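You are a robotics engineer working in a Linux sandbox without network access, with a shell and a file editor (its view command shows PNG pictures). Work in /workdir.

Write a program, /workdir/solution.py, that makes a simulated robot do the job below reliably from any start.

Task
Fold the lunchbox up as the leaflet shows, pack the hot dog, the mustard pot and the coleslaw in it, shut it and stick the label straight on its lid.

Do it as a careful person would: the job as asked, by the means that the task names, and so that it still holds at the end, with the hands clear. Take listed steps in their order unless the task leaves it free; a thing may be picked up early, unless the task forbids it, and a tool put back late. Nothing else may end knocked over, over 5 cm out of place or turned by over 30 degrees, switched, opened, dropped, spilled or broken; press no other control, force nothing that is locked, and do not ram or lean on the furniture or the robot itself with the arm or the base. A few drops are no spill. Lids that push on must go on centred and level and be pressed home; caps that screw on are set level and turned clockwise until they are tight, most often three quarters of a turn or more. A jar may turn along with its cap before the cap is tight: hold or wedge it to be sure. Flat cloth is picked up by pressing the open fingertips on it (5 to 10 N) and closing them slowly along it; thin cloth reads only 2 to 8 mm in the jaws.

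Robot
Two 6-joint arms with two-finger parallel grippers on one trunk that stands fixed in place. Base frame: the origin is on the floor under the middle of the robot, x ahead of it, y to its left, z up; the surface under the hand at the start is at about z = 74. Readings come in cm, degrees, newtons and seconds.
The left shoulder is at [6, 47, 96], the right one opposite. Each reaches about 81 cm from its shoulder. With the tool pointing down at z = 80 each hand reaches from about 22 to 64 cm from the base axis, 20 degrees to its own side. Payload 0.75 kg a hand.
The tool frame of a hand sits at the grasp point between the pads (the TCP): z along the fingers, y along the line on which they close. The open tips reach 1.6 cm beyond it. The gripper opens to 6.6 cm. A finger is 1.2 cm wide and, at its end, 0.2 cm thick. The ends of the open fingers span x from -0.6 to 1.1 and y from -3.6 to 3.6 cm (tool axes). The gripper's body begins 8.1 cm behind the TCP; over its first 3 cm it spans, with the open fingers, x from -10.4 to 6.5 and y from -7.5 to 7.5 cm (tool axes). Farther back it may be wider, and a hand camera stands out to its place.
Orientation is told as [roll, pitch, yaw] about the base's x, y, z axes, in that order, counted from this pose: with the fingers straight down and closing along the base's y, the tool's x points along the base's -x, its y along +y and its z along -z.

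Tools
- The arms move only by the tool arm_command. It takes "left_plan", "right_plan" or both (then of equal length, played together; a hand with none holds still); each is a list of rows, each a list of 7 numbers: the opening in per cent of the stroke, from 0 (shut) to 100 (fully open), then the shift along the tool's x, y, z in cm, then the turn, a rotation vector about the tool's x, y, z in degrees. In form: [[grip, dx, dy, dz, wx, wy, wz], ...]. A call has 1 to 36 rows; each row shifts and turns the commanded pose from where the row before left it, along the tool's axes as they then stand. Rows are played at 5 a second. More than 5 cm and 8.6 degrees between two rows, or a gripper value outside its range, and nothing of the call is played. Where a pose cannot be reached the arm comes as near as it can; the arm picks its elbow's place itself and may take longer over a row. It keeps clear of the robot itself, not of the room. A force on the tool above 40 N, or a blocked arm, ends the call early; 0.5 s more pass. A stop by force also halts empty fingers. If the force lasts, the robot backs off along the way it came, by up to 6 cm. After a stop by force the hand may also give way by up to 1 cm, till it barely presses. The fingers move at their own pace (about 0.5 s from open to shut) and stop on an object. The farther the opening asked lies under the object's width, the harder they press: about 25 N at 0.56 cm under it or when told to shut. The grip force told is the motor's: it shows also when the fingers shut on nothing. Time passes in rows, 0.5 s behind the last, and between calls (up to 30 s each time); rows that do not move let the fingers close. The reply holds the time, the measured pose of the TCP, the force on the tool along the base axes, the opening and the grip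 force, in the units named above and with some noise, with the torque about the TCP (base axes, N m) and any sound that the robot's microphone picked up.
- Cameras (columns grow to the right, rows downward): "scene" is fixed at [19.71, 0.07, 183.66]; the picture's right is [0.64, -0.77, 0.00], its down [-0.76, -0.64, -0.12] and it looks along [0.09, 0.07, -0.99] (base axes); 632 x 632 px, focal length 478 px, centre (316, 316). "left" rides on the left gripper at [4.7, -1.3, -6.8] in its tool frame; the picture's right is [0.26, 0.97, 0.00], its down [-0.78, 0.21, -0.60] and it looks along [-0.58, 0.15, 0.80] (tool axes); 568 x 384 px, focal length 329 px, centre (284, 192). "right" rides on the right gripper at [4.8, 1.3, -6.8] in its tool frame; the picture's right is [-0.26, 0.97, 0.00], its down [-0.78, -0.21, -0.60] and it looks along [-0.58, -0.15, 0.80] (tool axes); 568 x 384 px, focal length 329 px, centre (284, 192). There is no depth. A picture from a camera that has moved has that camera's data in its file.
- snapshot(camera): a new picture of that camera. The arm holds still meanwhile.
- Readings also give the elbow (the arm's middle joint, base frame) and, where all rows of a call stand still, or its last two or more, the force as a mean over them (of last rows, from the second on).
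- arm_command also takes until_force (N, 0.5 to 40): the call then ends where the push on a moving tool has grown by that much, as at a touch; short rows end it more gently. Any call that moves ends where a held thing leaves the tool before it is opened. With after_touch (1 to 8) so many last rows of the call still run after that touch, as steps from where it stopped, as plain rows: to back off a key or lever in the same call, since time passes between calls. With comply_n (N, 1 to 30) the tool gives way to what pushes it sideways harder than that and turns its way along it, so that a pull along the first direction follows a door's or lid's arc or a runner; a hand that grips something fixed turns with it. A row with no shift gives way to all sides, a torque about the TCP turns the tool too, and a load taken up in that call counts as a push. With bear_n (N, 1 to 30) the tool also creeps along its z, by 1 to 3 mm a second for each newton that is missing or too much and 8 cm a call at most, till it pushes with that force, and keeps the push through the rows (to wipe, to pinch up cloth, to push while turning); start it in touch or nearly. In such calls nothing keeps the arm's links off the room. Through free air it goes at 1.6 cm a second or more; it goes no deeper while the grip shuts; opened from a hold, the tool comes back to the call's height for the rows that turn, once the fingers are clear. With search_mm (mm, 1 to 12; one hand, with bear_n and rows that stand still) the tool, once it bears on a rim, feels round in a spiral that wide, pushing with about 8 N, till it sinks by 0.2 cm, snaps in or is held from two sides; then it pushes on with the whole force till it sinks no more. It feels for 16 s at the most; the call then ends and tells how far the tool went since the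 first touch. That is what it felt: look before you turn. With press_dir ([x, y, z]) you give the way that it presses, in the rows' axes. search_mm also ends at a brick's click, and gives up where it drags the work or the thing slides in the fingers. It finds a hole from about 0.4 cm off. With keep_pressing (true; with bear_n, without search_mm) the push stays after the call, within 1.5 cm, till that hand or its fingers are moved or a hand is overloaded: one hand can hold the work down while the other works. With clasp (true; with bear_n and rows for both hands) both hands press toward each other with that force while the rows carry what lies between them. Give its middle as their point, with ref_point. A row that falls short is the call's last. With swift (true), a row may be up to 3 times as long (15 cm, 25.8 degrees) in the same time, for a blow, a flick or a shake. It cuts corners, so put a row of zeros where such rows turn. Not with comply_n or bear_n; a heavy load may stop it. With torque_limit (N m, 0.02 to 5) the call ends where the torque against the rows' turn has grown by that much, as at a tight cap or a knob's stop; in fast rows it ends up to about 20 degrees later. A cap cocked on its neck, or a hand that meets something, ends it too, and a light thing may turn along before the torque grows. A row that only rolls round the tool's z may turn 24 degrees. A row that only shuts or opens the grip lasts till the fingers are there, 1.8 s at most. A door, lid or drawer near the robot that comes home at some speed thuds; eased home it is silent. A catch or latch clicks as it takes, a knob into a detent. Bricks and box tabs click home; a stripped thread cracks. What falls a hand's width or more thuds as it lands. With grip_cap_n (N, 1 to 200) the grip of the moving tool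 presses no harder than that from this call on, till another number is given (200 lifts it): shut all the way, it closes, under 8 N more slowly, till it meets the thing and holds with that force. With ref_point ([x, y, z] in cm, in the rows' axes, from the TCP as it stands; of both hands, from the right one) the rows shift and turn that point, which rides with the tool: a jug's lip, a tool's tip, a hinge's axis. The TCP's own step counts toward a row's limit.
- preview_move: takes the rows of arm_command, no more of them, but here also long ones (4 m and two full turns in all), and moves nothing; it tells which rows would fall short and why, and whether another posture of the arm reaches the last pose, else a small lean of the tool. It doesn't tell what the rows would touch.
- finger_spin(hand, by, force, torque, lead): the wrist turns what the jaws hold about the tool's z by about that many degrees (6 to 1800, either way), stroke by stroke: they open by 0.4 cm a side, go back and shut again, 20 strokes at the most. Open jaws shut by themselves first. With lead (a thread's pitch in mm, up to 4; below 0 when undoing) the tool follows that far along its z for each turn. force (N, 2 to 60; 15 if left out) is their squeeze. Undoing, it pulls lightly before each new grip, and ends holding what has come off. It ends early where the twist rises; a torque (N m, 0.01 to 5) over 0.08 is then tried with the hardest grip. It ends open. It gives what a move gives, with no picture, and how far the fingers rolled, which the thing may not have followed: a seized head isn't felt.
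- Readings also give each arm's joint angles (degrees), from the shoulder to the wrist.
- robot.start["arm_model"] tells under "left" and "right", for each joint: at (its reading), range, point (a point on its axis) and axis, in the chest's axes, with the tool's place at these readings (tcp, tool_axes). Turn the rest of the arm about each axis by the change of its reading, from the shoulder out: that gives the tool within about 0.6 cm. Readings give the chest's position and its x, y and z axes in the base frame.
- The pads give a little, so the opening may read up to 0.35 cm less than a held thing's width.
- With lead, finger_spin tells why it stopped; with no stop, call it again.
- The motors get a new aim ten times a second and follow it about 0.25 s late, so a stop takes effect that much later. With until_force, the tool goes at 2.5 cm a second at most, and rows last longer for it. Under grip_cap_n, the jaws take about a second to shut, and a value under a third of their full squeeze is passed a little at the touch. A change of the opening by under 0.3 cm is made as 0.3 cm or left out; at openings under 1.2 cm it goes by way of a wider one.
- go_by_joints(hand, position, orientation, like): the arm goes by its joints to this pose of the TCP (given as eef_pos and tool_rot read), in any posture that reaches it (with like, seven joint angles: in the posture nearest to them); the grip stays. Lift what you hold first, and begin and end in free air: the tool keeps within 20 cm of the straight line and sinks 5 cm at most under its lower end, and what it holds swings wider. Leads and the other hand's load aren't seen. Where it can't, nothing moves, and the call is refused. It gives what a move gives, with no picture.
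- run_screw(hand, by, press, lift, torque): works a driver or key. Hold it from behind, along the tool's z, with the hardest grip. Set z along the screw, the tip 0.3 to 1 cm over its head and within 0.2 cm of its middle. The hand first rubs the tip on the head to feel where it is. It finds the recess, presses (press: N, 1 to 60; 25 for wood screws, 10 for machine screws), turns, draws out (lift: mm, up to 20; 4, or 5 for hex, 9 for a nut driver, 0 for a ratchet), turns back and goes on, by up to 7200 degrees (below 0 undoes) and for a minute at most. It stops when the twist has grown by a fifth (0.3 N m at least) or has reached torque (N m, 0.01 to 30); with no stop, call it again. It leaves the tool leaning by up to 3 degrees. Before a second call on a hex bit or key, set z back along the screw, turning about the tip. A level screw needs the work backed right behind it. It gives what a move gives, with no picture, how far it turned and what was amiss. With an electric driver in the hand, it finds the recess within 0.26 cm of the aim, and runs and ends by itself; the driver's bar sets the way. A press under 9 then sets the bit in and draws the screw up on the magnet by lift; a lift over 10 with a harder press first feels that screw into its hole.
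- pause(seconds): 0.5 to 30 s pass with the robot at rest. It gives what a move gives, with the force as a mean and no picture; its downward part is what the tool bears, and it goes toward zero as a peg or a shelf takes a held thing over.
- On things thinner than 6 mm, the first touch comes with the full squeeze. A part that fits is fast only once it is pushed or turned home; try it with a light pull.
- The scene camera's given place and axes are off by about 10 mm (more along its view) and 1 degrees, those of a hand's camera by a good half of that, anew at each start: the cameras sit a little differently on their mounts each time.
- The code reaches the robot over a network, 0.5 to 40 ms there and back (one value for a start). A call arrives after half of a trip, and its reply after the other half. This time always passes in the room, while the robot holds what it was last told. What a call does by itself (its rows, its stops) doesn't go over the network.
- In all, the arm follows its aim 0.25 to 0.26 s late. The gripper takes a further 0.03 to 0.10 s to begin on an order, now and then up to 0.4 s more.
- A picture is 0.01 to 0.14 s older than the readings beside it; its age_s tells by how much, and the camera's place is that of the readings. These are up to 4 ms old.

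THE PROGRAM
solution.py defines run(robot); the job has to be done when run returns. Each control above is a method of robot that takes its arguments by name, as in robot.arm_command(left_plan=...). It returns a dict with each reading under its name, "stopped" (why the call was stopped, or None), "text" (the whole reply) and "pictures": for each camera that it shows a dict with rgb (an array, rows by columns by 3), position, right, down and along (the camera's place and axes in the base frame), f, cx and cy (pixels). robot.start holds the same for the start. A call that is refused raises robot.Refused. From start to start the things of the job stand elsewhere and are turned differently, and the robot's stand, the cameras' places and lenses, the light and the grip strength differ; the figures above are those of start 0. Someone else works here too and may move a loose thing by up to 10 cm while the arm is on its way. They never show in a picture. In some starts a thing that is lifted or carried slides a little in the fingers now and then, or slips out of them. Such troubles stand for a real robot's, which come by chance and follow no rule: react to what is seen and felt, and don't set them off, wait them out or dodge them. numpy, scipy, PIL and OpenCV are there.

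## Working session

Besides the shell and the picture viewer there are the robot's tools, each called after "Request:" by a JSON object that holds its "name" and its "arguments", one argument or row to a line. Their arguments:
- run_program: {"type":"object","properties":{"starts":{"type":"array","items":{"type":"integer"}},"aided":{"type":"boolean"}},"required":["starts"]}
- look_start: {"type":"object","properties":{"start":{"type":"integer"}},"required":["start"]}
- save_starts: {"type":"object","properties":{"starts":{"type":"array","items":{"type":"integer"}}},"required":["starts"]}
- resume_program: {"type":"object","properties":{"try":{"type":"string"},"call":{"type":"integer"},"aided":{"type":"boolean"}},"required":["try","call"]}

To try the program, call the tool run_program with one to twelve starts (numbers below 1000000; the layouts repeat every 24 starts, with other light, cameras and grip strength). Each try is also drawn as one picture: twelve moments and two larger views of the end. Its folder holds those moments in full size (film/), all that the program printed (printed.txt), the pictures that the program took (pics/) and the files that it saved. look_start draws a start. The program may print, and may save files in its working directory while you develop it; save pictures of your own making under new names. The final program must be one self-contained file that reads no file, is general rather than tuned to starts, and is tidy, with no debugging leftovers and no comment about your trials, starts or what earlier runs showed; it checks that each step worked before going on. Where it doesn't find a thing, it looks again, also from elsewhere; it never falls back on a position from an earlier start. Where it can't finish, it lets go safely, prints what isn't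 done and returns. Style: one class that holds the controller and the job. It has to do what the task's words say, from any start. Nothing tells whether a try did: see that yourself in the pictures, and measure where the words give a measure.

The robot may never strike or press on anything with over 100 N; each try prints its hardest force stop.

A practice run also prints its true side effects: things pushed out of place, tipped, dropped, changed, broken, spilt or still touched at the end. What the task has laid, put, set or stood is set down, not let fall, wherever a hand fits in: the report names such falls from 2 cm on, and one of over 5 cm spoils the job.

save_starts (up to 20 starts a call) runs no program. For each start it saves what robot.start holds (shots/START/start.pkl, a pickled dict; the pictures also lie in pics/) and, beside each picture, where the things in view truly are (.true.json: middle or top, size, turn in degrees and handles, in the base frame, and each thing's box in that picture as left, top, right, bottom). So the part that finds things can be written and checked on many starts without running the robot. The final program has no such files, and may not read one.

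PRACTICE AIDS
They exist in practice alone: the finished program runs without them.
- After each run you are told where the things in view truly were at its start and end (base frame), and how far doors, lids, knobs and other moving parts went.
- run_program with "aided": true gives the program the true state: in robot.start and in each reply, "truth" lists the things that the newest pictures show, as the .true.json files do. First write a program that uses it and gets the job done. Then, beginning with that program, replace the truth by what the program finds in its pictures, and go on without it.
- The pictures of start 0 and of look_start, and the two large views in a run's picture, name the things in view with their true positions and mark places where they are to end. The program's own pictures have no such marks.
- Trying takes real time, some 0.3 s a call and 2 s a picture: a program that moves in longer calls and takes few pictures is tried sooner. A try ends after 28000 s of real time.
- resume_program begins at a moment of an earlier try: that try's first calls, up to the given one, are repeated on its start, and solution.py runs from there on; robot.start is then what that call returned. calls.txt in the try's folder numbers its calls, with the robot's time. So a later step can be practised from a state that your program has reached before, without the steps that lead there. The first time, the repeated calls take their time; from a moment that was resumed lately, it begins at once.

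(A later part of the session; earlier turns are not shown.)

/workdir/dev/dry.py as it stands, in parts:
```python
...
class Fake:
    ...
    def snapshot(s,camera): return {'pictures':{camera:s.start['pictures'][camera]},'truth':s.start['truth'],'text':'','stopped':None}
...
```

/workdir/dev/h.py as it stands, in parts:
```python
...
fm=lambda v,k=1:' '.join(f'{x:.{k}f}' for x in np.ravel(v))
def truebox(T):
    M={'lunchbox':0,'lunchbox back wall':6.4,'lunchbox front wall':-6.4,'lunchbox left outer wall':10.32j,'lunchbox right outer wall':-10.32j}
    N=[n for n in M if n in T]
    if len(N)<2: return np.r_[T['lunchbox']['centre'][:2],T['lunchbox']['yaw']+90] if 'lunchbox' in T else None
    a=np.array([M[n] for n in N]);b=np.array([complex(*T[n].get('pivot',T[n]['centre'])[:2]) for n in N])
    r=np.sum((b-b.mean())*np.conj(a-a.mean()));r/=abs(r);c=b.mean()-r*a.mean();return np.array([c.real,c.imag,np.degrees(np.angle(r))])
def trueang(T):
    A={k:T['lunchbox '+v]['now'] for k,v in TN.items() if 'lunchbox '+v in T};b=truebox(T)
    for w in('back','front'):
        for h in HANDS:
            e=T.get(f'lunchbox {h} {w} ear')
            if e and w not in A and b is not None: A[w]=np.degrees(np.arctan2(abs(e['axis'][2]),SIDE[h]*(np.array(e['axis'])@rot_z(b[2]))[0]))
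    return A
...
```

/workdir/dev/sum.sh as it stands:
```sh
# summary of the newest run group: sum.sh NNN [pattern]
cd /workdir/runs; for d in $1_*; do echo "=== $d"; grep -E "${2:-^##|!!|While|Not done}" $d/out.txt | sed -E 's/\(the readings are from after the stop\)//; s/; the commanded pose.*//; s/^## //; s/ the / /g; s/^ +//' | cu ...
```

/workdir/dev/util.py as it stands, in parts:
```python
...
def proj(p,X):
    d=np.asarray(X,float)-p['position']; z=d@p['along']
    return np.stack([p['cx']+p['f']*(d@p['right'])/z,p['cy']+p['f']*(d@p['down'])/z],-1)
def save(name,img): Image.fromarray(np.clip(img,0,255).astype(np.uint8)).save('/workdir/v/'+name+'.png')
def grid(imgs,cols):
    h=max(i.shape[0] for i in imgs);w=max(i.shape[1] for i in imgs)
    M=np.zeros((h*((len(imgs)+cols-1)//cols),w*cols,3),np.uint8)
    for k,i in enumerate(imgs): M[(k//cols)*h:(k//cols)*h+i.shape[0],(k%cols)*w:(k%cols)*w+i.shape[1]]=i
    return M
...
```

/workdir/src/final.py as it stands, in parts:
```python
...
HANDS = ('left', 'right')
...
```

Request:
{"name": "run_program", "arguments": {
  "starts": [0,3,9,12,14,23],
  "aided": true
}}

```text
start 0: the program ran to its end; ended at 262 s after 144 calls; force stops 0; side effects: lunch box right side is still touched; picture: runs/083_start0/film.png
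truly, at the start (base frame, cm): lunchbox middle [26.1, 6.1, 74.1], turned -83.0 degrees; hot dog middle [31.0, 35.3, 75.8], turned 3.0 degrees; lunchbox inside top [26.4, 6.2, 74.3], turned -83.0 degrees; mustard pot middle [48.5, 33.3, 75.3], turned -110.0 degrees; coleslaw middle [57.0, 35.2, 75.7], turned 39.0 degrees; label middle [28.7, -30.3, 81.5], turned -61.0 degrees; lunchbox left lid wing middle [43.6, 19.9, 74.1], turned to 0.0 degrees (shut 90.0, open 0.0); lunchbox left back ear middle [33.9, 20.0, 74.1], turned to 0.0 degrees (shut 90.0, open 0.0); lunchbox left inner wall middle [23.6, 26.4, 74.1], turned to 0.0 degrees (shut 90.0, open 0.0); lunchbox left wall top middle [24.0, 23.0, 74.1], turned to 0.0 degrees (shut 90.0, open 0.0); lunchbox left outer wall middle [24.4, 19.5, 74.1], turned to 0.0 degrees (shut 90.0, open 0.0); lunchbox right outer wall middle [27.7, -7.3, 74.1], turned to 0.0 degrees (shut 90.0, open 0.0); lunchbox right wall top middle [28.1, -10.7, 74.1], turned to 0.0 degrees (shut 90.0, open 0.0); lunchbox right back ear middle [36.9, -5.5, 74.1], turned to 0.0 degrees (shut 90.0, open 0.0); lunchbox lid middle [44.9, 8.4, 74.1], turned to -0.0 degrees (shut 90.0, open 0.0); lunchbox back wall middle [35.6, 7.3, 74.1], turned to -0.0 degrees (shut 90.0, open 0.0)
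truly, at the end (base frame, cm): lunchbox middle [36.0, 7.5, 74.1], turned -106.0 degrees; hot dog middle [29.9, 46.3, 75.8], turned 0.0 degrees; lunchbox inside top [36.3, 7.4, 74.3], turned -106.0 degrees; mustard pot middle [48.2, 46.3, 75.3], turned -111.0 degrees; coleslaw middle [56.1, 46.2, 75.7], turned 40.0 degrees; label middle [28.6, -30.4, 81.5], turned -61.0 degrees; lunchbox right outer wall middle [32.2, -5.5, 74.1], turned to -0.0 degrees (shut 90.0, open 0.0); lunchbox right wall top middle [31.3, -8.8, 74.1], turned to 0.3 degrees (shut 90.0, open 0.0); lunchbox right back ear middle [39.8, -6.9, 77.0], turned to -13.5 degrees (shut 90.0, open 0.0); lunchbox front wall middle [27.0, 10.0, 75.3], turned to 22.2 degrees (shut 90.0, open 0.0); lunchbox right inner wall middle [30.3, -12.1, 74.2], turned to -0.0 degrees (shut 90.0, open 0.0); lunchbox right front ear middle [23.6, -2.3, 75.3], turned to 0.5 degrees (shut 90.0, open 0.0); lunchbox right lid wing middle [42.7, -6.0, 86.3], turned to -35.1 degrees (shut 90.0, open 0.0); lunchbox back wall middle [42.7, 5.6, 77.3], turned to 78.5 degrees (shut 90.0, open 0.0); lunchbox left front ear middle [30.7, 22.4, 75.3], turned to 1.0 degrees (shut 90.0, open 0.0); lunchbox lid middle [44.5, 5.1, 86.5], turned to 0.8 degrees (shut 90.0, open 0.0)
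truly, parts that move: lunchbox left lid wing turns from 90 (shut) to 0 (open) degrees: 0 at the start, -1.9 to 50.7 on the way, 6.9 at the end; lunchbox left back ear turns from 90 (shut) to 0 (open) degrees: 0 at the start, -30 to 0.1 on the way, -13.5 at the end; lunchbox left inner wall turns from 90 (shut) to 0 (open) degrees: 0 at the start, 0 to 0 on the way, 0 at the end; lunchbox left wall top turns from 90 (shut) to 0 (open) degrees: 0 at the start, 0 to 0.3 on the way, 0.3 at the end; lunchbox left outer wall turns from 90 (shut) to 0 (open) degrees: 0 at the start, 0 to 1.7 on the way, 0 at the end; lunchbox right outer wall turns from 90 (shut) to 0 (open) degrees: 0 at the start, 0 to 3.9 on the way, -0 at the end; lunchbox right wall top turns from 90 (shut) to 0 (open) degrees: 0 at the start, 0 to 0.3 on the way, 0.3 at the end; lunchbox right back ear turns from 90 (shut) to 0 (open) degrees: 0 at the start, -30 to 0.1 on the way, -13.5 at the end

start 3: the program ran to its end; ended at 215 s after 130 calls; force stops 2, the hardest at 40 N; side effects: lunch box front is still touched; picture: runs/083_start3/film.png
truly, at the start (base frame, cm): lunchbox middle [28.3, 5.2, 74.1], turned -124.0 degrees; hot dog middle [30.7, 41.2, 75.8], turned -117.0 degrees; lunchbox inside top [28.7, 5.0, 74.3], turned -124.0 degrees; mustard pot middle [53.9, 36.6, 75.3], turned -120.0 degrees; coleslaw middle [63.8, 28.5, 75.7], turned 70.0 degrees; label middle [34.1, -27.2, 81.5], turned -83.0 degrees; lunchbox back wall middle [36.3, -0.1, 74.1], turned to -0.0 degrees (shut 90.0, open 0.0); lunchbox lid middle [44.1, -5.2, 74.1], turned to -0.0 degrees (shut 90.0, open 0.0); lunchbox right back ear middle [29.1, -10.7, 74.1], turned to 0.0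 degrees (shut 90.0, open 0.0); lunchbox right lid wing middle [37.8, -14.9, 74.1], turned to 0.0 degrees (shut 90.0, open 0.0); lunchbox right outer wall middle [20.9, -6.0, 74.1], turned to 0.0 degrees (shut 90.0, open 0.0); lunchbox left back ear middle [43.3, 10.7, 74.1], turned to 0.0 degrees (shut 90.0, open 0.0); lunchbox right wall top middle [18.9, -8.9, 74.1], turned to 0.0 degrees (shut 90.0, open 0.0); lunchbox left lid wing middle [50.6, 4.3, 74.1], turned to 0.0 degrees (shut 90.0, open 0.0); lunchbox tuck flap middle [51.6, -10.2, 74.1], turned to -0.0 degrees (shut 90.0, open 0.0); label feeder middle [36.7, -26.9, 77.7], turned -83.0 degrees
truly, at the end (base frame, cm): lunchbox middle [41.6, -32.0, 81.9], turned -40.0 degrees; hot dog middle [29.8, 46.2, 75.8], turned -180.0 degrees; lunchbox inside top [41.9, -31.8, 82.2], turned -40.0 degrees; mustard pot middle [50.5, 46.4, 75.3], turned -122.0 degrees; coleslaw middle [57.7, 46.2, 75.7], turned 70.0 degrees; label middle [34.1, -27.2, 81.5], turned -83.0 degrees; lunchbox right front ear middle [43.6, -45.3, 74.5], turned to 31.2 degrees (shut 90.0, open 0.0); lunchbox right outer wall middle [50.5, -40.2, 76.7], turned to 28.7 degrees (shut 90.0, open 0.0); lunchbox front wall middle [34.7, -37.9, 79.3], turned to 18.5 degrees (shut 90.0, open 0.0); lunchbox right wall top middle [52.7, -42.9, 76.5], turned to 1.2 degrees (shut 90.0, open 0.0); lunchbox right inner wall middle [54.8, -45.6, 76.4], turned to 1.3 degrees (shut 90.0, open 0.0); label feeder middle [36.7, -26.9, 77.7], turned -83.0 degrees; pink runner stone middle [35.0, -56.0, 74.9], turned -90.0 degrees; lunchbox back wall middle [48.0, -28.7, 86.9], turned to 50.0 degrees (shut 90.0, open 0.0); crank arm middle [43.1, -60.7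, 76.8], turned -90.0 degrees; parts rest middle [46.5, -61.5, 74.8], turned -90.0 degrees
truly, parts that move: lunchbox back wall turns from 90 (shut) to 0 (open) degrees: -0 at the start, -0 to 63.2 on the way, 50 at the end; lunchbox lid turns from 90 (shut) to 0 (open) degrees: -0 at the start, -0 to 2.4 on the way, 0.9 at the end; lunchbox right back ear turns from 90 (shut) to 0 (open) degrees: 0 at the start, -2.2 to 0.1 on the way, -2.2 at the end; lunchbox right lid wing turns from 90 (shut) to 0 (open) degrees: 0 at the start, -37.2 to 0.3 on the way, -16.6 at the end; lunchbox right outer wall turns from 90 (shut) to 0 (open) degrees: 0 at the start, -9.4 to 28.7 on the way, 28.7 at the end; lunchbox left back ear turns from 90 (shut) to 0 (open) degrees: 0 at the start, -19.2 to 0.1 on the way, -5.3 at the end; lunchbox right wall top turns from 90 (shut) to 0 (open) degrees: 0 at the start, -3.1 to 1.2 on the way, 1.2 at the end; lunchbox left lid wing turns from 90 (shut) to 0 (open) degrees: 0 at the start, -17.2 to 51.7 on the way, 2.8 at the end

start 9: the program ran to its end; ended at 117 s after 79 calls; force stops 2, the hardest at 40 N; side effects: lunch box left side is still touched; picture: runs/083_start9/film.png
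truly, at the start (base frame, cm): lunchbox middle [26.6, 25.8, 74.2], turned -107.0 degrees; hot dog middle [30.6, 52.0, 76.0], turned -82.0 degrees; lunchbox inside top [27.0, 25.7, 74.3], turned -107.0 degrees; mustard pot middle [47.1, 52.2, 75.3], turned 165.0 degrees; coleslaw middle [58.3, 38.2, 75.7], turned -162.0 degrees; label middle [29.4, -25.2, 81.5], turned -94.0 degrees; lunchbox right back ear middle [32.0, 10.8, 74.2], turned to -0.0 degrees (shut 90.0, open 0.0); lunchbox right inner wall middle [20.8, 6.2, 74.2], turned to -0.0 degrees (shut 90.0, open 0.0); lunchbox right wall top middle [21.8, 9.5, 74.2], turned to -0.0 degrees (shut 90.0, open 0.0); lunchbox right outer wall middle [22.8, 12.9, 74.2], turned to 0.0 degrees (shut 90.0, open 0.0); lunchbox right lid wing middle [41.6, 9.3, 74.2], turned to 0.0 degrees (shut 90.0, open 0.0); lunchbox left inner wall middle [32.5, 45.4, 74.1], turned to -0.0 degrees (shut 90.0, open 0.0); lunchbox left wall top middle [31.5, 42.1, 74.2], turned to -0.0 degrees (shut 90.0, open 0.0); lunchbox left outer wall middle [30.5, 38.7, 74.2], turned to 0.0 degrees (shut 90.0, open 0.0); lunchbox left back ear middle [39.3, 35.4, 74.2], turned to 0.0 degrees (shut 90.0, open 0.0); lunchbox back wall middle [35.8, 23.1, 74.2], turned to -0.0 degrees (shut 90.0, open 0.0)
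truly, at the end (base frame, cm): lunchbox middle [27.3, 25.1, 74.2], turned -108.0 degrees; hot dog middle [56.0, 50.2, 75.8], turned 0.0 degrees; lunchbox inside top [27.6, 24.9, 74.3], turned -108.0 degrees; mustard pot middle [42.9, 49.8, 75.3], turned 167.0 degrees; coleslaw middle [58.3, 38.2, 75.7], turned -162.0 degrees; label middle [29.4, -25.2, 81.5], turned -94.0 degrees; lunchbox left outer wall middle [31.4, 37.9, 74.1], turned to -0.0 degrees (shut 90.0, open 0.0); lunchbox right back ear middle [32.3, 9.9, 74.2], turned to 0.1 degrees (shut 90.0, open 0.0); lunchbox left wall top middle [32.5, 41.2, 74.2], turned to 1.0 degrees (shut 90.0, open 0.0); lunchbox left inner wall middle [33.6, 44.5, 74.2], turned to 0.0 degrees (shut 90.0, open 0.0); lunchbox back wall middle [36.4, 22.1, 74.1], turned to -0.0 degrees (shut 90.0, open 0.0); lunchbox right lid wing middle [41.8, 8.2, 74.2], turned to 0.1 degrees (shut 90.0, open 0.0); lunchbox left front ear middle [22.3, 40.2, 74.2], turned to 0.1 degrees (shut 90.0, open 0.0); lunchbox left back ear middle [40.2, 34.4, 74.2], turned to 0.1 degrees (shut 90.0, open 0.0); lunchbox right outer wall middle [23.1, 12.2, 74.1], turned to -0.0 degrees (shut 90.0, open 0.0); lunchbox lid middle [45.3, 19.2, 74.1], turned to 0.0 degrees (shut 90.0, open 0.0)
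truly, parts that move: lunchbox right back ear turns from 90 (shut) to 0 (open) degrees: -0 at the start, -0 to 0.1 on the way, 0.1 at the end; lunchbox right inner wall turns from 90 (shut) to 0 (open) degrees: -0 at the start, -0 to -0 on the way, 0 at the end; lunchbox right wall top turns from 90 (shut) to 0 (open) degrees: -0 at the start, -0 to -0 on the way, 0 at the end; lunchbox right outer wall turns from 90 (shut) to 0 (open) degrees: 0 at the start, 0 to 0 on the way, -0 at the end; lunchbox right lid wing turns from 90 (shut) to 0 (open) degrees: 0 at the start, 0 to 0.1 on the way, 0.1 at the end; lunchbox left inner wall turns from 90 (shut) to 0 (open) degrees: -0 at the start, -0 to -0 on the way, 0 at the end; lunchbox left wall top turns from 90 (shut) to 0 (open) degrees: -0 at the start, -0 to 1 on the way, 1 at the end; lunchbox left outer wall turns from 90 (shut) to 0 (open) degrees: 0 at the start, 0 to 0 on the way, -0 at the end

start 12: the program ran to its end; ended at 206 s after 123 calls; force stops 1, the hardest at 40 N; side effects: lunch box right side is still touched; picture: runs/083_start12/film.png
truly, at the start (base frame, cm): lunchbox middle [28.7, 6.3, 74.1], turned -84.0 degrees; hot dog middle [27.1, 40.9, 75.8], turned 69.0 degrees; lunchbox inside top [29.1, 6.3, 74.3], turned -84.0 degrees; mustard pot middle [56.1, 29.2, 75.3], turned -51.0 degrees; coleslaw middle [43.0, 29.4, 75.7], turned -177.0 degrees; label middle [45.4, -36.0, 81.5], turned -54.0 degrees; lunchbox right outer wall middle [30.2, -7.1, 74.1], turned to 0.0 degrees (shut 90.0, open 0.0); lunchbox right wall top middle [30.6, -10.6, 74.1], turned to 0.0 degrees (shut 90.0, open 0.0); lunchbox right front ear middle [20.8, -7.5, 74.1],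 turned to -0.0 degrees (shut 90.0, open 0.0); lunchbox right back ear middle [39.5, -5.5, 74.1], turned to 0.0 degrees (shut 90.0, open 0.0); lunchbox right inner wall middle [31.0, -14.0, 74.1], turned to 0.0 degrees (shut 90.0, open 0.0); lunchbox front wall middle [19.2, 5.2, 74.1], turned to 0.0 degrees (shut 90.0, open 0.0); lunchbox back wall middle [38.2, 7.3, 74.1], turned to -0.0 degrees (shut 90.0, open 0.0); lunchbox right lid wing middle [48.9, -3.1, 74.1], turned to 0.0 degrees (shut 90.0, open 0.0); lunchbox lid middle [47.6, 8.4, 74.1], turned to -0.0 degrees (shut 90.0, open 0.0); lunchbox left lid wing middle [46.4, 19.8, 74.1], turned to 0.0 degrees (shut 90.0, open 0.0)
truly, at the end (base frame, cm): lunchbox middle [32.7, 2.8, 74.2], turned -75.0 degrees; hot dog middle [30.2, 45.9, 75.8], turned -1.0 degrees; lunchbox inside top [33.1, 2.9, 74.3], turned -75.0 degrees; mustard pot middle [56.9, 45.9, 75.3], turned -54.0 degrees; coleslaw middle [44.5, 45.8, 75.7], turned -178.0 degrees; label middle [45.4, -36.0, 81.5], turned -54.0 degrees; lunchbox right outer wall middle [36.3, -10.2, 74.1], turned to 0.0 degrees (shut 90.0, open 0.0); lunchbox left lid wing middle [44.3, 18.0, 83.3], turned to 3.0 degrees (shut 90.0, open 0.0); lunchbox right wall top middle [37.2, -13.6, 74.2], turned to 0.3 degrees (shut 90.0, open 0.0); lunchbox right front ear middle [27.0, -12.1, 74.2], turned to 0.7 degrees (shut 90.0, open 0.0); lunchbox right inner wall middle [38.1, -16.9, 74.2], turned to 0.1 degrees (shut 90.0, open 0.0); lunchbox right back ear middle [44.3, -7.4, 76.3], turned to 0.1 degrees (shut 90.0, open 0.0); lunchbox left back ear middle [37.6, 17.5, 76.2], turned to -4.6 degrees (shut 90.0, open 0.0); lunchbox lid middle [47.4, 6.8, 83.1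], turned to -1.3 degrees (shut 90.0, open 0.0); lunchbox tuck flap middle [53.5, 8.5, 89.5], turned to 0.1 degrees (shut 90.0, open 0.0); lunchbox front wall middle [23.5, 0.3, 74.2], turned to 1.2 degrees (shut 90.0, open 0.0)
truly, parts that move: lunchbox right outer wall turns from 90 (shut) to 0 (open) degrees: 0 at the start, -10 to 0.8 on the way, 0 at the end; lunchbox right wall top turns from 90 (shut) to 0 (open) degrees: 0 at the start, -3.4 to 0.3 on the way, 0.3 at the end; lunchbox right front ear turns from 90 (shut) to 0 (open) degrees: -0 at the start, -0 to 0.9 on the way, 0.7 at the end; lunchbox right back ear turns from 90 (shut) to 0 (open) degrees: 0 at the start, 0 to 0.3 on the way, 0.1 at the end; lunchbox right inner wall turns from 90 (shut) to 0 (open) degrees: 0 at the start, -2.7 to 0.1 on the way, 0.1 at the end; lunchbox front wall turns from 90 (shut) to 0 (open) degrees: 0 at the start, 0 to 1.3 on the way, 1.2 at the end; lunchbox back wall turns from 90 (shut) to 0 (open) degrees: -0 at the start, -0.1 to 59.7 on the way, 46.2 at the end; lunchbox right lid wing turns from 90 (shut) to 0 (open) degrees: 0 at the start, -40.6 to 0.3 on the way, -16.9 at the end

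start 14: the program ran to its end; ended at 653 s after 347 calls; force stops 0; side effects: lunch box front is still touched; picture: runs/083_start14/film.png
truly, at the start (base frame, cm): lunchbox middle [25.2, 5.8, 74.1], turned -87.0 degrees; hot dog middle [36.4, 40.1, 75.8], turned -82.0 degrees; lunchbox inside top [25.6, 5.9, 74.3], turned -87.0 degrees; mustard pot middle [46.4, 46.5, 75.3], turned -58.0 degrees; coleslaw middle [50.8, 29.3, 75.7], turned 95.0 degrees; label middle [43.5, -25.8, 81.5], turned -85.0 degrees; lunchbox right outer wall middle [25.8, -7.6, 74.1], turned to 0.0 degrees (shut 90.0, open 0.0); lunchbox right back ear middle [35.2, -6.6, 74.1], turned to 0.0 degrees (shut 90.0, open 0.0); lunchbox right wall top middle [26.0, -11.1, 74.1], turned to 0.0 degrees (shut 90.0, open 0.0); lunchbox back wall middle [34.7, 6.3, 74.1], turned to -0.0 degrees (shut 90.0, open 0.0); lunchbox right inner wall middle [26.1, -14.6, 74.1], turned to 0.0 degrees (shut 90.0, open 0.0); lunchbox left inner wall middle [24.2, 26.2, 74.1], turned to 0.0 degrees (shut 90.0, open 0.0); lunchbox right lid wing middle [44.8, -4.8, 74.1], turned to 0.0 degrees (shut 90.0, open 0.0); lunchbox left wall top middle [24.4, 22.8, 74.1], turned to 0.0 degrees (shut 90.0, open 0.0); lunchbox left back ear middle [34.0, 19.1, 74.1], turned to 0.0 degrees (shut 90.0, open 0.0); lunchbox lid middle [44.1, 6.7, 74.1], turned to -0.0 degrees (shut 90.0, open 0.0)
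truly, at the end (base frame, cm): lunchbox middle [38.5, 5.7, 74.1], turned -88.0 degrees; hot dog middle [41.6, 6.5, 76.1], turned 91.0 degrees; lunchbox inside top [38.9, 5.7, 74.3], turned -88.0 degrees; mustard pot middle [36.7, 2.0, 75.6], turned -53.0 degrees; coleslaw middle [36.3, 9.4, 76.0], turned 98.0 degrees; label middle [43.5, -25.8, 81.5], turned -85.0 degrees; lunchbox left front ear middle [34.7, 15.6, 77.2], turned to 89.6 degrees (shut 90.0, open 0.0); lunchbox front wall middle [32.1, 5.5, 77.3], turned to 90.2 degrees (shut 90.0, open 0.0); lunchbox left wall top middle [38.2, 15.7, 80.5], turned to 81.2 degrees (shut 90.0, open 0.0); lunchbox left inner wall middle [38.2, 15.4, 77.5], turned to 98.1 degrees (shut 90.0, open 0.0); lunchbox left outer wall middle [38.2, 16.1, 77.3], turned to 89.6 degrees (shut 90.0, open 0.0); lunchbox back wall middle [44.9, 5.9, 77.3], turned to 90.0 degrees (shut 90.0, open 0.0); lunchbox left lid wing middle [44.3, 17.4, 86.8], turned to 7.2 degrees (shut 90.0, open 0.0); lunchbox lid middle [45.0, 5.9, 86.7], turned to -0.8 degrees (shut 90.0, open 0.0); lunchbox right inner wall middle [38.8, -3.9, 77.4], turned to 96.6 degrees (shut 90.0, open 0.0); lunchbox right wall top middle [38.8, -4.3, 80.5], turned to 82.7 degrees (shut 90.0, open 0.0)
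truly, parts that move: lunchbox right outer wall turns from 90 (shut) to 0 (open) degrees: 0 at the start, 0 to 90.4 on the way, 89.6 at the end; lunchbox right back ear turns from 90 (shut) to 0 (open) degrees: 0 at the start, -19.5 to 146.5 on the way, 89.6 at the end; lunchbox right wall top turns from 90 (shut) to 0 (open) degrees: 0 at the start, 0 to 99.2 on the way, 82.7 at the end; lunchbox back wall turns from 90 (shut) to 0 (open) degrees: -0 at the start, -0 to 144.7 on the way, 90 at the end; lunchbox right inner wall turns from 90 (shut) to 0 (open) degrees: 0 at the start, -0.1 to 110 on the way, 96.6 at the end; lunchbox left inner wall turns from 90 (shut) to 0 (open) degrees: 0 at the start, 0 to 110.5 on the way, 98.1 at the end; lunchbox right lid wing turns from 90 (shut) to 0 (open) degrees: 0 at the start, -37.3 to 106.8 on the way, 64.2 at the end; lunchbox left wall top turns from 90 (shut) to 0 (open) degrees: 0 at the start, 0 to 98.2 on the way, 81.2 at the end

start 23: the program ran to its end; ended at 427 s after 225 calls; force stops 1, the hardest at 40 N; side effects: lunch box front is still touched; lunch box left inner is still touched; picture: runs/083_start23/film.png
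truly, at the start (base frame, cm): lunchbox middle [23.4, 13.4, 74.1], turned -92.0 degrees; hot dog middle [24.3, 39.6, 76.0], turned 84.0 degrees; lunchbox inside top [23.8, 13.4, 74.3], turned -92.0 degrees; mustard pot middle [52.9, 41.7, 75.3], turned 43.0 degrees; coleslaw middle [40.3, 34.9, 75.7], turned 99.0 degrees; label middle [38.6, -28.7, 81.5], turned -71.0 degrees; lunchbox right back ear middle [32.3, 0.1, 74.1], turned to 0.0 degrees (shut 90.0, open 0.0); lunchbox back wall middle [33.0, 13.0, 74.1], turned to -0.0 degrees (shut 90.0, open 0.0); lunchbox right outer wall middle [22.9, -0.1, 74.1], turned to 0.0 degrees (shut 90.0, open 0.0); lunchbox right wall top middle [22.7, -3.6, 74.1], turned to 0.0 degrees (shut 90.0, open 0.0); lunchbox right inner wall middle [22.6, -7.0, 74.1], turned to 0.0 degrees (shut 90.0, open 0.0); lunchbox right lid wing middle [42.0, 1.0, 74.1], turned to 0.0 degrees (shut 90.0, open 0.0); lunchbox lid middle [42.4, 12.6, 74.1], turned to -0.0 degrees (shut 90.0, open 0.0); lunchbox left back ear middle [33.4, 25.8, 74.1], turned to 0.0 degrees (shut 90.0, open 0.0); lunchbox left outer wall middle [24.0, 26.9, 74.2], turned to 0.0 degrees (shut 90.0, open 0.0); lunchbox left inner wall middle [24.3, 33.8, 74.1], turned to -0.0 degrees (shut 90.0, open 0.0)
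truly, at the end (base frame, cm): lunchbox middle [38.9, 5.1, 74.1], turned -90.0 degrees; hot dog middle [30.0, 46.2, 75.8], turned -1.0 degrees; lunchbox inside top [39.3, 5.1, 74.3], turned -90.0 degrees; mustard pot middle [52.2, 46.0, 75.3], turned 43.0 degrees; coleslaw middle [44.0, 45.9, 75.7], turned 99.0 degrees; label middle [38.6, -28.7, 81.5], turned -71.0 degrees; lunchbox left wall top middle [38.8, 15.0, 80.4], turned to 95.9 degrees (shut 90.0, open 0.0); lunchbox left inner wall middle [38.8, 13.0, 77.8], turned to 51.0 degrees (shut 90.0, open 0.0); lunchbox front wall middle [32.5, 5.1, 77.3], turned to 90.0 degrees (shut 90.0, open 0.0); lunchbox left outer wall middle [38.8, 15.4, 77.3], turned to 90.4 degrees (shut 90.0, open 0.0); lunchbox left front ear middle [35.3, 15.1, 77.2], turned to 90.0 degrees (shut 90.0, open 0.0); lunchbox right front ear middle [35.4, -5.2, 77.2], turned to 84.0 degrees (shut 90.0, open 0.0); lunchbox left lid wing middle [44.9, 16.7, 86.8], turned to 8.0 degrees (shut 90.0, open 0.0); lunchbox back wall middle [45.3, 5.2, 77.3], turned to 89.8 degrees (shut 90.0, open 0.0); lunchbox lid middle [45.3, 5.2, 86.7], turned to -0.3 degrees (shut 90.0, open 0.0); lunchbox right back ear middle [42.5, -5.2, 77.2], turned to 83.8 degrees (shut 90.0, open 0.0)
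truly, parts that move: lunchbox right back ear turns from 90 (shut) to 0 (open) degrees: 0 at the start, -8.3 to 150 on the way, 83.8 at the end; lunchbox back wall turns from 90 (shut) to 0 (open) degrees: -0 at the start, -0.1 to 144.9 on the way, 89.8 at the end; lunchbox right outer wall turns from 90 (shut) to 0 (open) degrees: 0 at the start, 0 to 4.4 on the way, 0.6 at the end; lunchbox right wall top turns from 90 (shut) to 0 (open) degrees: 0 at the start, 0 to 0.3 on the way, 0.3 at the end; lunchbox right inner wall turns from 90 (shut) to 0 (open) degrees: 0 at the start, 0 to 0 on the way, 0 at the end; lunchbox right lid wing turns from 90 (shut) to 0 (open) degrees: 0 at the start, -58.4 to 0.3 on the way, -28.3 at the end; lunchbox lid turns from 90 (shut) to 0 (open) degrees: -0 at the start, -0.9 to 11.1 on the way, -0.3 at the end; lunchbox left back ear turns from 90 (shut) to 0 (open) degrees: 0 at the start, -20.2 to 149.3 on the way, 90 at the end
```

```bash
cd /workdir; sh dev/sum.sh 083
```

```text
=== 083_start0
[0] 0s find blank;[30] 47s make room;[82] 117s raise back wall;[129] 224s raise front wall;!! left hand out of reach, approached as far as arm can: row 1 (row 1: arm would meet robot's body; short by 1.1 cm and 1.0 degrees);While trying to raise front wall: out of reach;[133] 236s raise front wall;!! left hand out of reach, approached as far as arm can: row 2 (row 2: arm would meet robot's body; short by 1.2 cm and 0.0 degrees);While trying to raise front wall: out of reach;[144] 262s raise front wall;end [144] 262s real 224s;
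=== 083_start12
[0] 0s find blank;[30] 46s make room;[82] 119s raise back wall;!! stopped in row 10 (right hand): force on tool passed its limit at 40 N ;While trying to raise back wall: stopped in row 10 (right hand): force on tool passed its limit at 40 N ;[110] 180s raise back wall;While trying to raise back wall: fingers did not get hold of wing;[123] 206s raise back wall;end [123] 206s real 178s;
=== 083_start14
[0] 0s find blank;[30] 46s make room;[71] 102s raise back wall;[118] 208s raise front wall;[131] 244s fold right ears;[151] 292s fold left ears;[176] 342s lock left side;!! stopped in row 5 (left hand): held thing left tool;!! heard: click, click;[204] 392s lock right side;!! heard: click, click;[237] 451s pack hot dog;[272] 508s pack coleslaw;[297] 548s pack mustard pot;[321] 583s fold right wing;[336] 624s fold right wing;[347] 653s fold right wing;end [347] 653s real 656s;
=== 083_start23
[0] 0s find blank;[30] 46s make room;[82] 118s raise back wall;[129] 224s raise front wall;[142] 260s fold right ears;[162] 307s fold left ears;[187] 358s lock left side;[212] 405s lock left side;!! stopped in row 11 (left hand): force on tool passed its limit at 40 N ;While trying to lock left side: stopped in row 11 (left hand): force on tool passed its limit at 40 N ;[225] 427s lock left side;end [225] 427s real 385s;
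=== 083_start3
[0] 0s find blank;[30] 46s make room;[92] 137s raise back wall;!! stopped in row 10 (right hand): force on tool passed its limit at 40 N ;While trying to raise back wall: stopped in row 10 (right hand): force on tool passed its limit at 40 N ;[120] 197s raise back wall;!! stopped in row 4 (right hand): force on tool passed its limit at 40 N ;While trying to raise back wall: stopped in row 4 (right hand): force on tool passed its limit at 40 N ;[130] 215s raise back wall;end [130] 215s real 179s;
=== 083_start9
[0] 0s find blank;[30] 44s make room;!! stopped in row 6 (left hand): force on tool passed its limit at 40 N ;While trying to make room: stopped in row 6 (left hand): force on tool passed its limit at 40 N ;[63] 94s make room;!! stopped in row 6 (left hand): force on tool passed its limit at 40 N ;While trying to make room: stopped in row 6 (left hand): force on tool passed its limit at 40 N ;[79] 117s make room;end [79] 117s real 90s;
```

```bash
cd /workdir/runs; L(){ awk -v a=$2 -v b=$3 '{if(match($0,/\[[0-9]+\]/)){n=substr($0,RSTART+1,RLENGTH-2)+0} if(n>=a&&n<=b)print}' $1/out.txt | sed -E 's/ [a-z_]+:[0-9]+>/ /; s/>travel:[0-9]+/>tr/; s/^ +//' | cut -c1-170; echo; }; declare -f L > ../dev/L.sh; L 083_start9 58 63; L 083_start12 98 110; L 083_start3 108 120
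```

```text
[58] 88.7 survey:921>tr L(-3.1 15.6 25.9) e(-2 -1 -1) F(10 2 -2) g6.59 R(2.4 -14.0 26.2) e(1 1 2) F(-6 -15 -2) g6.59
* fit[61] q0.38 true(25.9 25.2 -17.0) err(-0.1 0.0 -0.3) 
[62] 92.0 slide_blank:1176>tr L(-0.1 11.9 2.0) e(-1 -1 -0) F(2 0 5) g0.00 R(10.2 -7.6 2.5) e(2 4 5) F(-1 -3 3) g0.00
[63] 93.7 slide_blank:1177 L(0.5 11.5 0.6) e(-55 166 6) F(3 -2 1) g0.00 R(10.5 -8.4 0.6) e(-109 129 6) F(-5 -14 3) g0.00
!! stopped in row 6 (left hand): the force on the tool passed its limit at 40 N (the readings are from after the stop); the commanded pose is now the measured one
While trying to make room: stopped in row 6 (left hand): the force on the tool passed its limit at 40 N (the readings are from after the stop); the commanded pose is now 
## [63] 94s make room

* fit[98] q0.35 true(30.3 6.6 1.1) err(0.1 0.1 -0.3) lW=24
[99] 143.0 take_wing:1224>lift_wing:1215 R(20.1 -5.1 0.4) e(3 0 1) F(-10 -9 16) g0.00
[100] 150.8 take_wing:1229>tr L(21.0 15.1 5.9) e(-0 -1 1) F(-12 2 4) g3.90
[101] 154.5 take_wing:1230 L(20.8 10.6 1.3) e(5 4 3) F(7 1 5) g0.18
[102] 155.8 take_wing:1232>pinch:1036>grip:488 L(20.8 10.6 1.3) e(5 4 3) F(4 1 7) g0.18
[103] 159.9 fold_back:1241 R(-2.8 -8.9 0.3) e(2 1 1) F(-3 -7 23) g0.00
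[104] 167.6 fold_back:1243 L(14.7 10.7 12.1) e(7 2 4) F(-5 2 7) g0.18
[105] 168.6 fold_back:1243 L(15.9 10.7 11.3) e(6 2 5) F(-4 3 8) g0.18
[106] 171.3 fold_back:1246 L(26.3 10.4 11.0) e(0 1 2) F(-14 1 6) g0.18 R(6.5 -8.0 0.4) e(-10 8 1) F(-15 -7 19) g0.00
* fit[108] q0.18 true(39.9 7.6 -4.2) err(-0.1 0.1 0.2) 
[109] 176.9 set_back_crease:1273 L(-1.2 11.2 11.9) e(13 7 10) F(9 7 12) g0.18 R(-2.0 -9.0 0.3) e(-9 7 1) F(-11 -6 22) g0.00
[110] 179.7 set_back_crease:1274 R(-4.5 -14.9 7.8) e(-15 36 28) F(-8 -6 5) g0.00
!! stopped in row 10 (right hand): the force on the tool passed its limit at 40 N (the readings are from after the stop); the commanded pose is now the measured one
While trying to raise the back wall: stopped in row 10 (right hand): the force on the tool passed its limit at 40 N (the readings are from after the stop); the commanded 
## [110] 180s raise the back wall

* fit[108] q0.42 true(30.6 7.2 -2.6) err(0.1 -0.1 0.1) lW=22
[109] 160.3 take_wing:1224>lift_wing:1215 R(20.1 -4.9 0.3) e(2 2 1) F(0 1 14) g0.00
[110] 168.0 take_wing:1229>tr L(21.0 15.3 5.8) e(0 1 0) F(-11 1 3) g3.90
[111] 171.7 take_wing:1230 L(20.4 10.6 1.4) e(1 4 4) F(-2 4 9) g0.20
[112] 173.1 take_wing:1232>pinch:1036>grip:488 L(20.4 10.6 1.4) e(1 4 4) F(-3 4 10) g0.20
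[113] 177.2 fold_back:1241 R(-2.9 -8.9 0.3) e(1 1 1) F(-3 -6 21) g0.00
[114] 184.9 fold_back:1243 L(14.2 10.9 11.9) e(2 4 2) F(-8 4 6) g0.20
[115] 185.8 fold_back:1243 L(15.5 10.9 11.0) e(2 4 2) F(-10 3 6) g0.20
[116] 188.6 fold_back:1246 L(25.0 11.6 10.8) e(-2 2 0) F(-15 2 4) g0.20 R(7.0 -8.4 0.4) e(-8 5 1) F(-10 -3 17) g0.00
* fit[118] q0.20 true(40.2 7.5 -3.2) err(-0.0 -0.2 0.3) 
[119] 194.3 set_back_crease:1273 L(-1.5 11.1 11.6) e(10 6 8) F(8 5 8) g0.21 R(-2.3 -9.1 0.3) e(-6 5 1) F(-7 -4 21) g0.00
[120] 197.0 set_back_crease:1274 R(-4.7 -14.5 7.6) e(-17 40 26) F(-6 -7 4) g0.00
!! stopped in row 10 (right hand): the force on the tool passed its limit at 40 N (the readings are from after the stop); the commanded pose is now the measured one
While trying to raise the back wall: stopped in row 10 (right hand): the force on the tool passed its limit at 40 N (the readings are from after the stop); the commanded 
## [120] 197s raise the back wall
```

View /workdir/runs/083_start3/film.png

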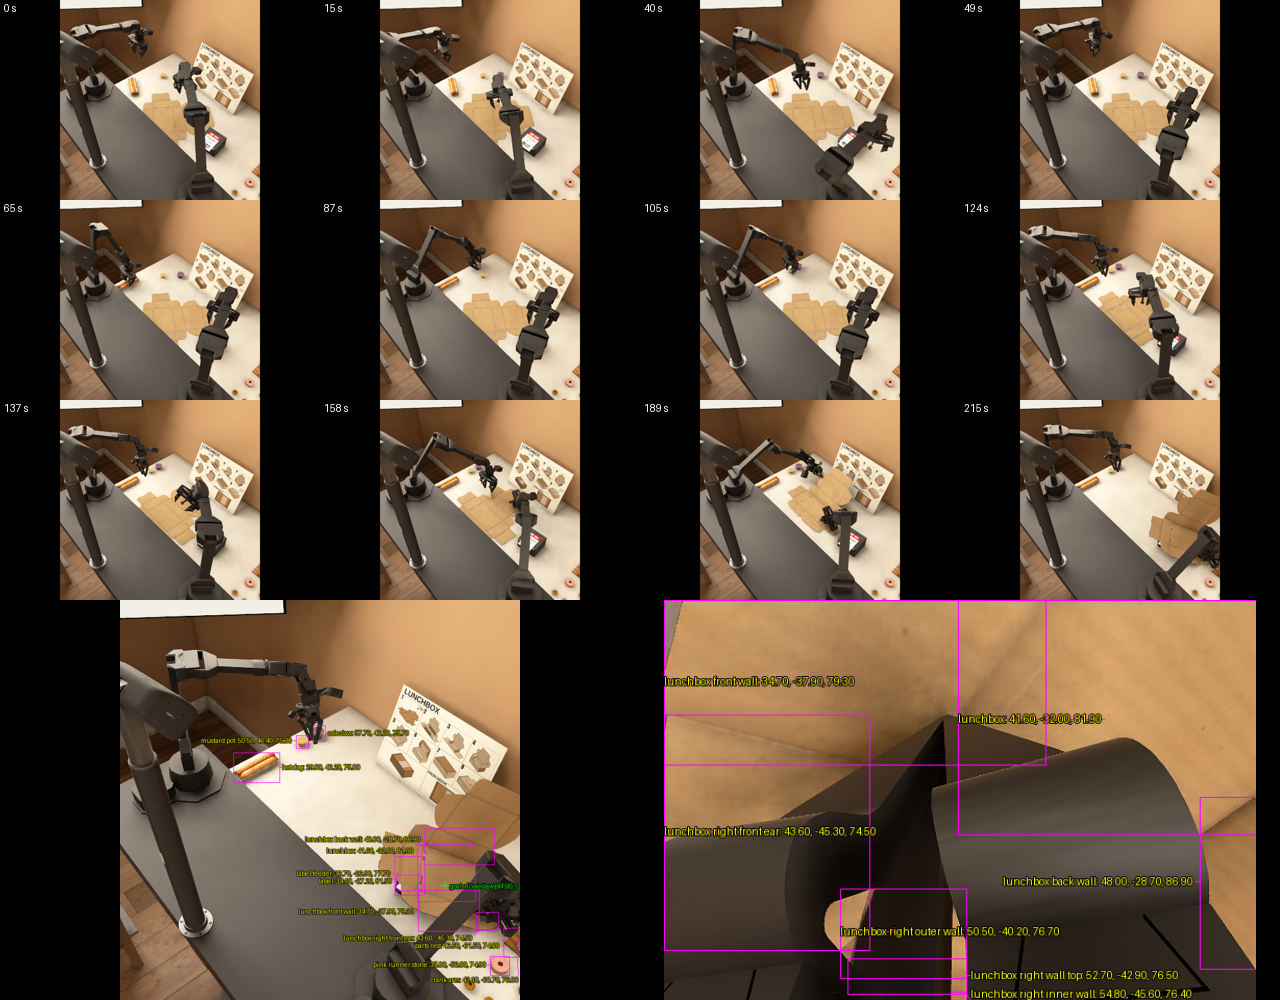

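```bash
cd /workdir; cat >> dev/h.py <<'EOF'
def peek(robot,name='a'):
    from util import save
    P={c:robot.snapshot(camera=c) for c in('scene','left','right')};T={t['name']:t for r in P.values() for t in r.get('truth',[])}
    p=P['scene']['pictures']['scene'];from util import proj
    u=proj({k:np.array(v) for k,v in p.items()},[38,6,80]);ims=[cv2.resize(cv2.getRectSubPix(p['rgb'],(284,192),tuple(map(float,u))),(568,384))]+[P[c]['pictures'][c]['rgb'][::-1,::-1] for c in HANDS]
    save(name,cv2.resize(grid(ims,3),None,fx=.8,fy=.8,interpolation=cv2.INTER_AREA));print(fm(truebox(T)),T.get('lunchbox',{}).get('tilt'),{SH[k]:round(v) for k,v in trueang(T).items()})
EOF
cp solution.py dev/sweep.py; cat > solution.py <<'EOF'
import sys; sys.path.insert(0,'/workdir/dev')
from h import *
def run(robot): peek(robot)
EOF
```

```text
(no output)
```

Request:
{"name": "resume_program", "arguments": {
  "try": "083_start12",
  "call": 110,
  "aided": true
}}

```text
start 12: the program ran to its end; ended at 180 s after 3 calls; force stops 1, the hardest at 40 N; side effects: lunch box is still touched; lunch box left dust is still touched; lunch box right inner is still touched; picture: runs/084_start12/film.png
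truly, at the start (base frame, cm): lunchbox middle [28.7, 6.3, 74.1], turned -84.0 degrees; hot dog middle [27.1, 40.9, 75.8], turned 69.0 degrees; lunchbox inside top [29.1, 6.3, 74.3], turned -84.0 degrees; mustard pot middle [56.1, 29.2, 75.3], turned -51.0 degrees; coleslaw middle [43.0, 29.4, 75.7], turned -177.0 degrees; label middle [45.4, -36.0, 81.5], turned -54.0 degrees; lunchbox right outer wall middle [30.2, -7.1, 74.1], turned to 0.0 degrees (shut 90.0, open 0.0); lunchbox right wall top middle [30.6, -10.6, 74.1], turned to 0.0 degrees (shut 90.0, open 0.0); lunchbox right front ear middle [20.8, -7.5, 74.1], turned to -0.0 degrees (shut 90.0, open 0.0); lunchbox right back ear middle [39.5, -5.5, 74.1], turned to 0.0 degrees (shut 90.0, open 0.0); lunchbox right inner wall middle [31.0, -14.0, 74.1], turned to 0.0 degrees (shut 90.0, open 0.0); lunchbox front wall middle [19.2, 5.2, 74.1], turned to 0.0 degrees (shut 90.0, open 0.0); lunchbox back wall middle [38.2, 7.3, 74.1], turned to -0.0 degrees (shut 90.0, open 0.0); lunchbox right lid wing middle [48.9, -3.1, 74.1], turned to 0.0 degrees (shut 90.0, open 0.0); lunchbox lid middle [47.6, 8.4, 74.1], turned to -0.0 degrees (shut 90.0, open 0.0); lunchbox left lid wing middle [46.4, 19.8, 74.1], turned to 0.0 degrees (shut 90.0, open 0.0)
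truly, at the end (base frame, cm): lunchbox middle [37.3, 1.4, 78.3], turned -93.0 degrees; hot dog middle [30.2, 45.9, 75.8], turned -1.0 degrees; lunchbox inside top [37.7, 1.4, 78.4], turned -93.0 degrees; mustard pot middle [56.9, 45.9, 75.3], turned -54.0 degrees; coleslaw middle [44.5, 45.8, 75.7], turned -178.0 degrees; label middle [45.4, -36.0, 81.5], turned -54.0 degrees; lunchbox left lid wing middle [38.2, 16.1, 84.4], turned to -17.6 degrees (shut 90.0, open 0.0); lunchbox right outer wall middle [36.6, -11.3, 82.7], turned to -10.0 degrees (shut 90.0, open 0.0); lunchbox right wall top middle [36.4, -14.7, 83.4], turned to -3.4 degrees (shut 90.0, open 0.0); lunchbox right front ear middle [27.2, -10.0, 83.0], turned to 0.9 degrees (shut 90.0, open 0.0); lunchbox right back ear middle [41.5, -9.8, 85.5], turned to 0.3 degrees (shut 90.0, open 0.0); lunchbox right inner wall middle [36.2, -18.1, 83.8], turned to -2.7 degrees (shut 90.0, open 0.0); lunchbox right lid wing middle [37.0, -5.1, 92.8], turned to -19.6 degrees (shut 90.0, open 0.0); lunchbox left wall top middle [38.2, 17.6, 74.3], turned to 1.1 degrees (shut 90.0, open 0.0); lunchbox left back ear middle [43.9, 14.0, 76.7], turned to -22.8 degrees (shut 90.0, open 0.0); lunchbox left inner wall middle [38.4, 21.0, 74.2], turned to 0.6 degrees (shut 90.0, open 0.0)
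truly, parts that move: lunchbox right outer wall turns from 90 (shut) to 0 (open) degrees: 0 at the start, -10 to 0.8 on the way, -10 at the end; lunchbox right wall top turns from 90 (shut) to 0 (open) degrees: 0 at the start, -3.4 to 0.1 on the way, -3.4 at the end; lunchbox right front ear turns from 90 (shut) to 0 (open) degrees: -0 at the start, -0 to 0.9 on the way, 0.9 at the end; lunchbox right back ear turns from 90 (shut) to 0 (open) degrees: 0 at the start, 0 to 0.3 on the way, 0.3 at the end; lunchbox right inner wall turns from 90 (shut) to 0 (open) degrees: 0 at the start, -2.7 to 0 on the way, -2.7 at the end; lunchbox front wall turns from 90 (shut) to 0 (open) degrees: 0 at the start, 0 to 0.2 on the way, 0.2 at the end; lunchbox back wall turns from 90 (shut) to 0 (open) degrees: -0 at the start, -0.1 to -0 on the way, -0.1 at the end; lunchbox right lid wing turns from 90 (shut) to 0 (open) degrees: 0 at the start, -40.6 to 0.3 on the way, -19.6 at the end
37.3 1.8 -3.0 22 {'lBE': -23, 'lT': 1, 'lI': 1, 'lW': -18, 'rFE': 1, 'rBE': 0, 'rO': -10, 'rT': -3, 'rI': -3, 'rW': -20, 'B': 122, 'F': 0}
```

View /workdir/v/a.png

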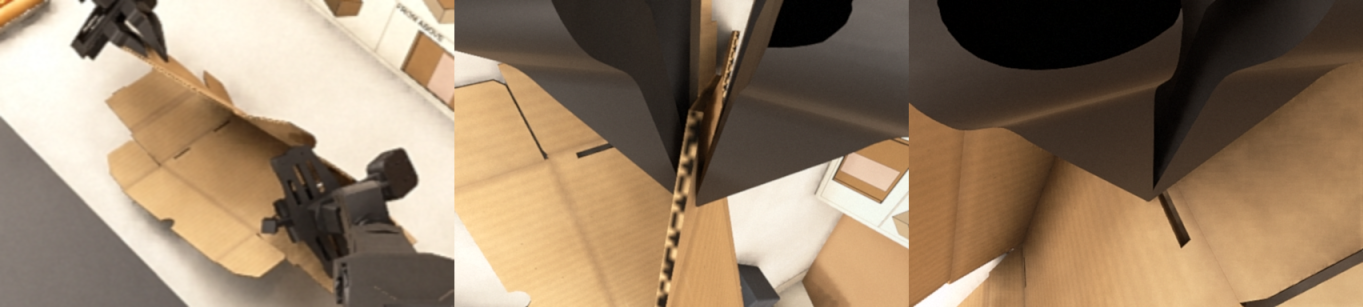

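```bash
cd /workdir/runs; . ../dev/L.sh; L 083_start23 200 212; L 083_start14 192 204 | grep -v tr;  L 083_start14 326 336; grep -h calibrated 083*/out.txt
```

```text
[200] 382.9 straighten_back:1414 L(6.8 8.4 5.3) e(4 1 3) F(16 -2 -6) g0.00
[201] 384.8 straighten_back:1415 L(9.4 18.0 4.6) e(-0 0 2) F(12 -3 -8) g0.00
[202] 387.0 roll_side:1439>tr L(-0.9 24.3 6.0) e(1 -1 3) F(7 0 -7) g4.58
[203] 388.1 roll_side:1440 L(-1.0 19.8 3.8) e(0 -1 2) F(-6 2 5) g4.58
[204] 390.6 roll_side:1441 L(-0.9 11.8 8.2) e(1 0 1) F(-6 4 5) g4.58
[205] 392.9 roll_side:1450 L(-0.6 8.7 5.5) e(1 1 2) F(-1 5 8) g4.61
[206] 395.7 roll_side:1451 L(-0.6 8.9 1.1) e(4 1 3) F(-5 9 6) g3.33
[207] 397.6 roll_side:1452 L(-0.8 10.0 1.0) e(2 0 -0) F(9 -11 -8) g0.86
[208] 399.5 roll_side:1453 L(-0.8 10.0 0.5) e(2 0 -0) F(-6 7 20) g0.93
[209] 402.2 roll_side:1454 L(-1.1 9.8 9.2) e(-1 -2 3) F(-1 -0 -6) g2.98
[210] 405.1 survey:921>tr L(-5.5 12.6 26.2) e(2 -1 2) F(2 -2 -6) g6.59
* fit[212] q0.38 true(38.7 5.2 0.9) err(0.1 -0.1 0.3) B=82 Lid=-1 lI=63(+26)
## [212] 405s lock the left side

[192] 371.2 roll_side:1440 L(-1.0 19.8 3.6) e(0 -1 -1) F(-8 2 6) g4.64
[193] 373.9 roll_side:1441 L(-0.7 11.7 8.2) e(3 -1 0) F(-9 4 2) g4.64
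[194] 376.2 roll_side:1450 L(-0.5 8.4 5.5) e(3 -1 2) F(4 -1 1) g4.65
[195] 377.8 roll_side:1451 L(-0.3 8.6 4.2) e(7 -2 34) F(6 -3 0) g3.38
!! stopped in row 5 (left hand): the held thing left the tool; the commanded pose is now the measured one
[198] 381.9 roll_side:1451 L(-0.9 8.7 1.0) e(1 -1 2) F(-6 9 6) g3.31
[199] 383.8 roll_side:1452 L(-0.9 9.8 1.2) e(1 -2 1) F(10 -13 -9) g0.89
[200] 385.7 roll_side:1453 L(-1.1 9.9 0.3) e(-1 -1 -2) F(-3 3 15) g0.91
!! heard: click, click
[201] 388.5 roll_side:1454 L(-1.1 10.0 9.1) e(-1 -0 2) F(-1 1 -6) g3.02
## [204] 392s lock the right side

[326] 596.3 hold_box:1341>survey:921>tr R(-5.6 -12.6 25.9) e(-1 -1 -1) F(9 13 3) g6.59
* fit[328] q0.45 true(37.8 5.8 -0.6) err(0.1 0.1 0.0) 
[329] 601.5 travel:593 R(11.8 -19.7 11.5) e(-0 -1 0) F(-14 -3 3) g5.40
[330] 602.8 fold_wing:1539 R(11.7 -11.6 11.4) e(-1 -0 -1) F(-14 -7 4) g5.40
[331] 607.8 fold_wing:1540 R(7.7 -6.8 11.4) e(13 -10 -1) F(-6 -15 4) g1.94
[333] 618.8 fold_wing:1542 R(4.3 -18.1 11.4) e(-1 -1 -1) F(9 5 -8) g5.49
[334] 623.7 survey:921>tr R(-5.8 -12.4 26.1) e(-2 -1 1) F(1 1 -6) g6.40
* fit[336] q0.42 true(38.2 5.9 0.4) err(0.3 0.1 0.3) Lid=1(+6)
## [336] 624s fold the right wing

* calibrated 26.0 6.2 7.0 err -0.07 0.05 0.07 scene True
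* calibrated 28.4 6.3 6.5 err -0.34 0.01 0.29 scene True
* calibrated 25.1 6.2 2.6 err -0.08 0.35 -0.12 scene True
* calibrated 23.3 13.5 -2.2 err -0.10 0.08 0.39 scene True
* calibrated 28.1 5.1 -34.0 err -0.17 -0.10 -0.44 scene True
* calibrated 25.9 25.3 -16.9 err -0.75 -0.55 -0.39 scene True
```

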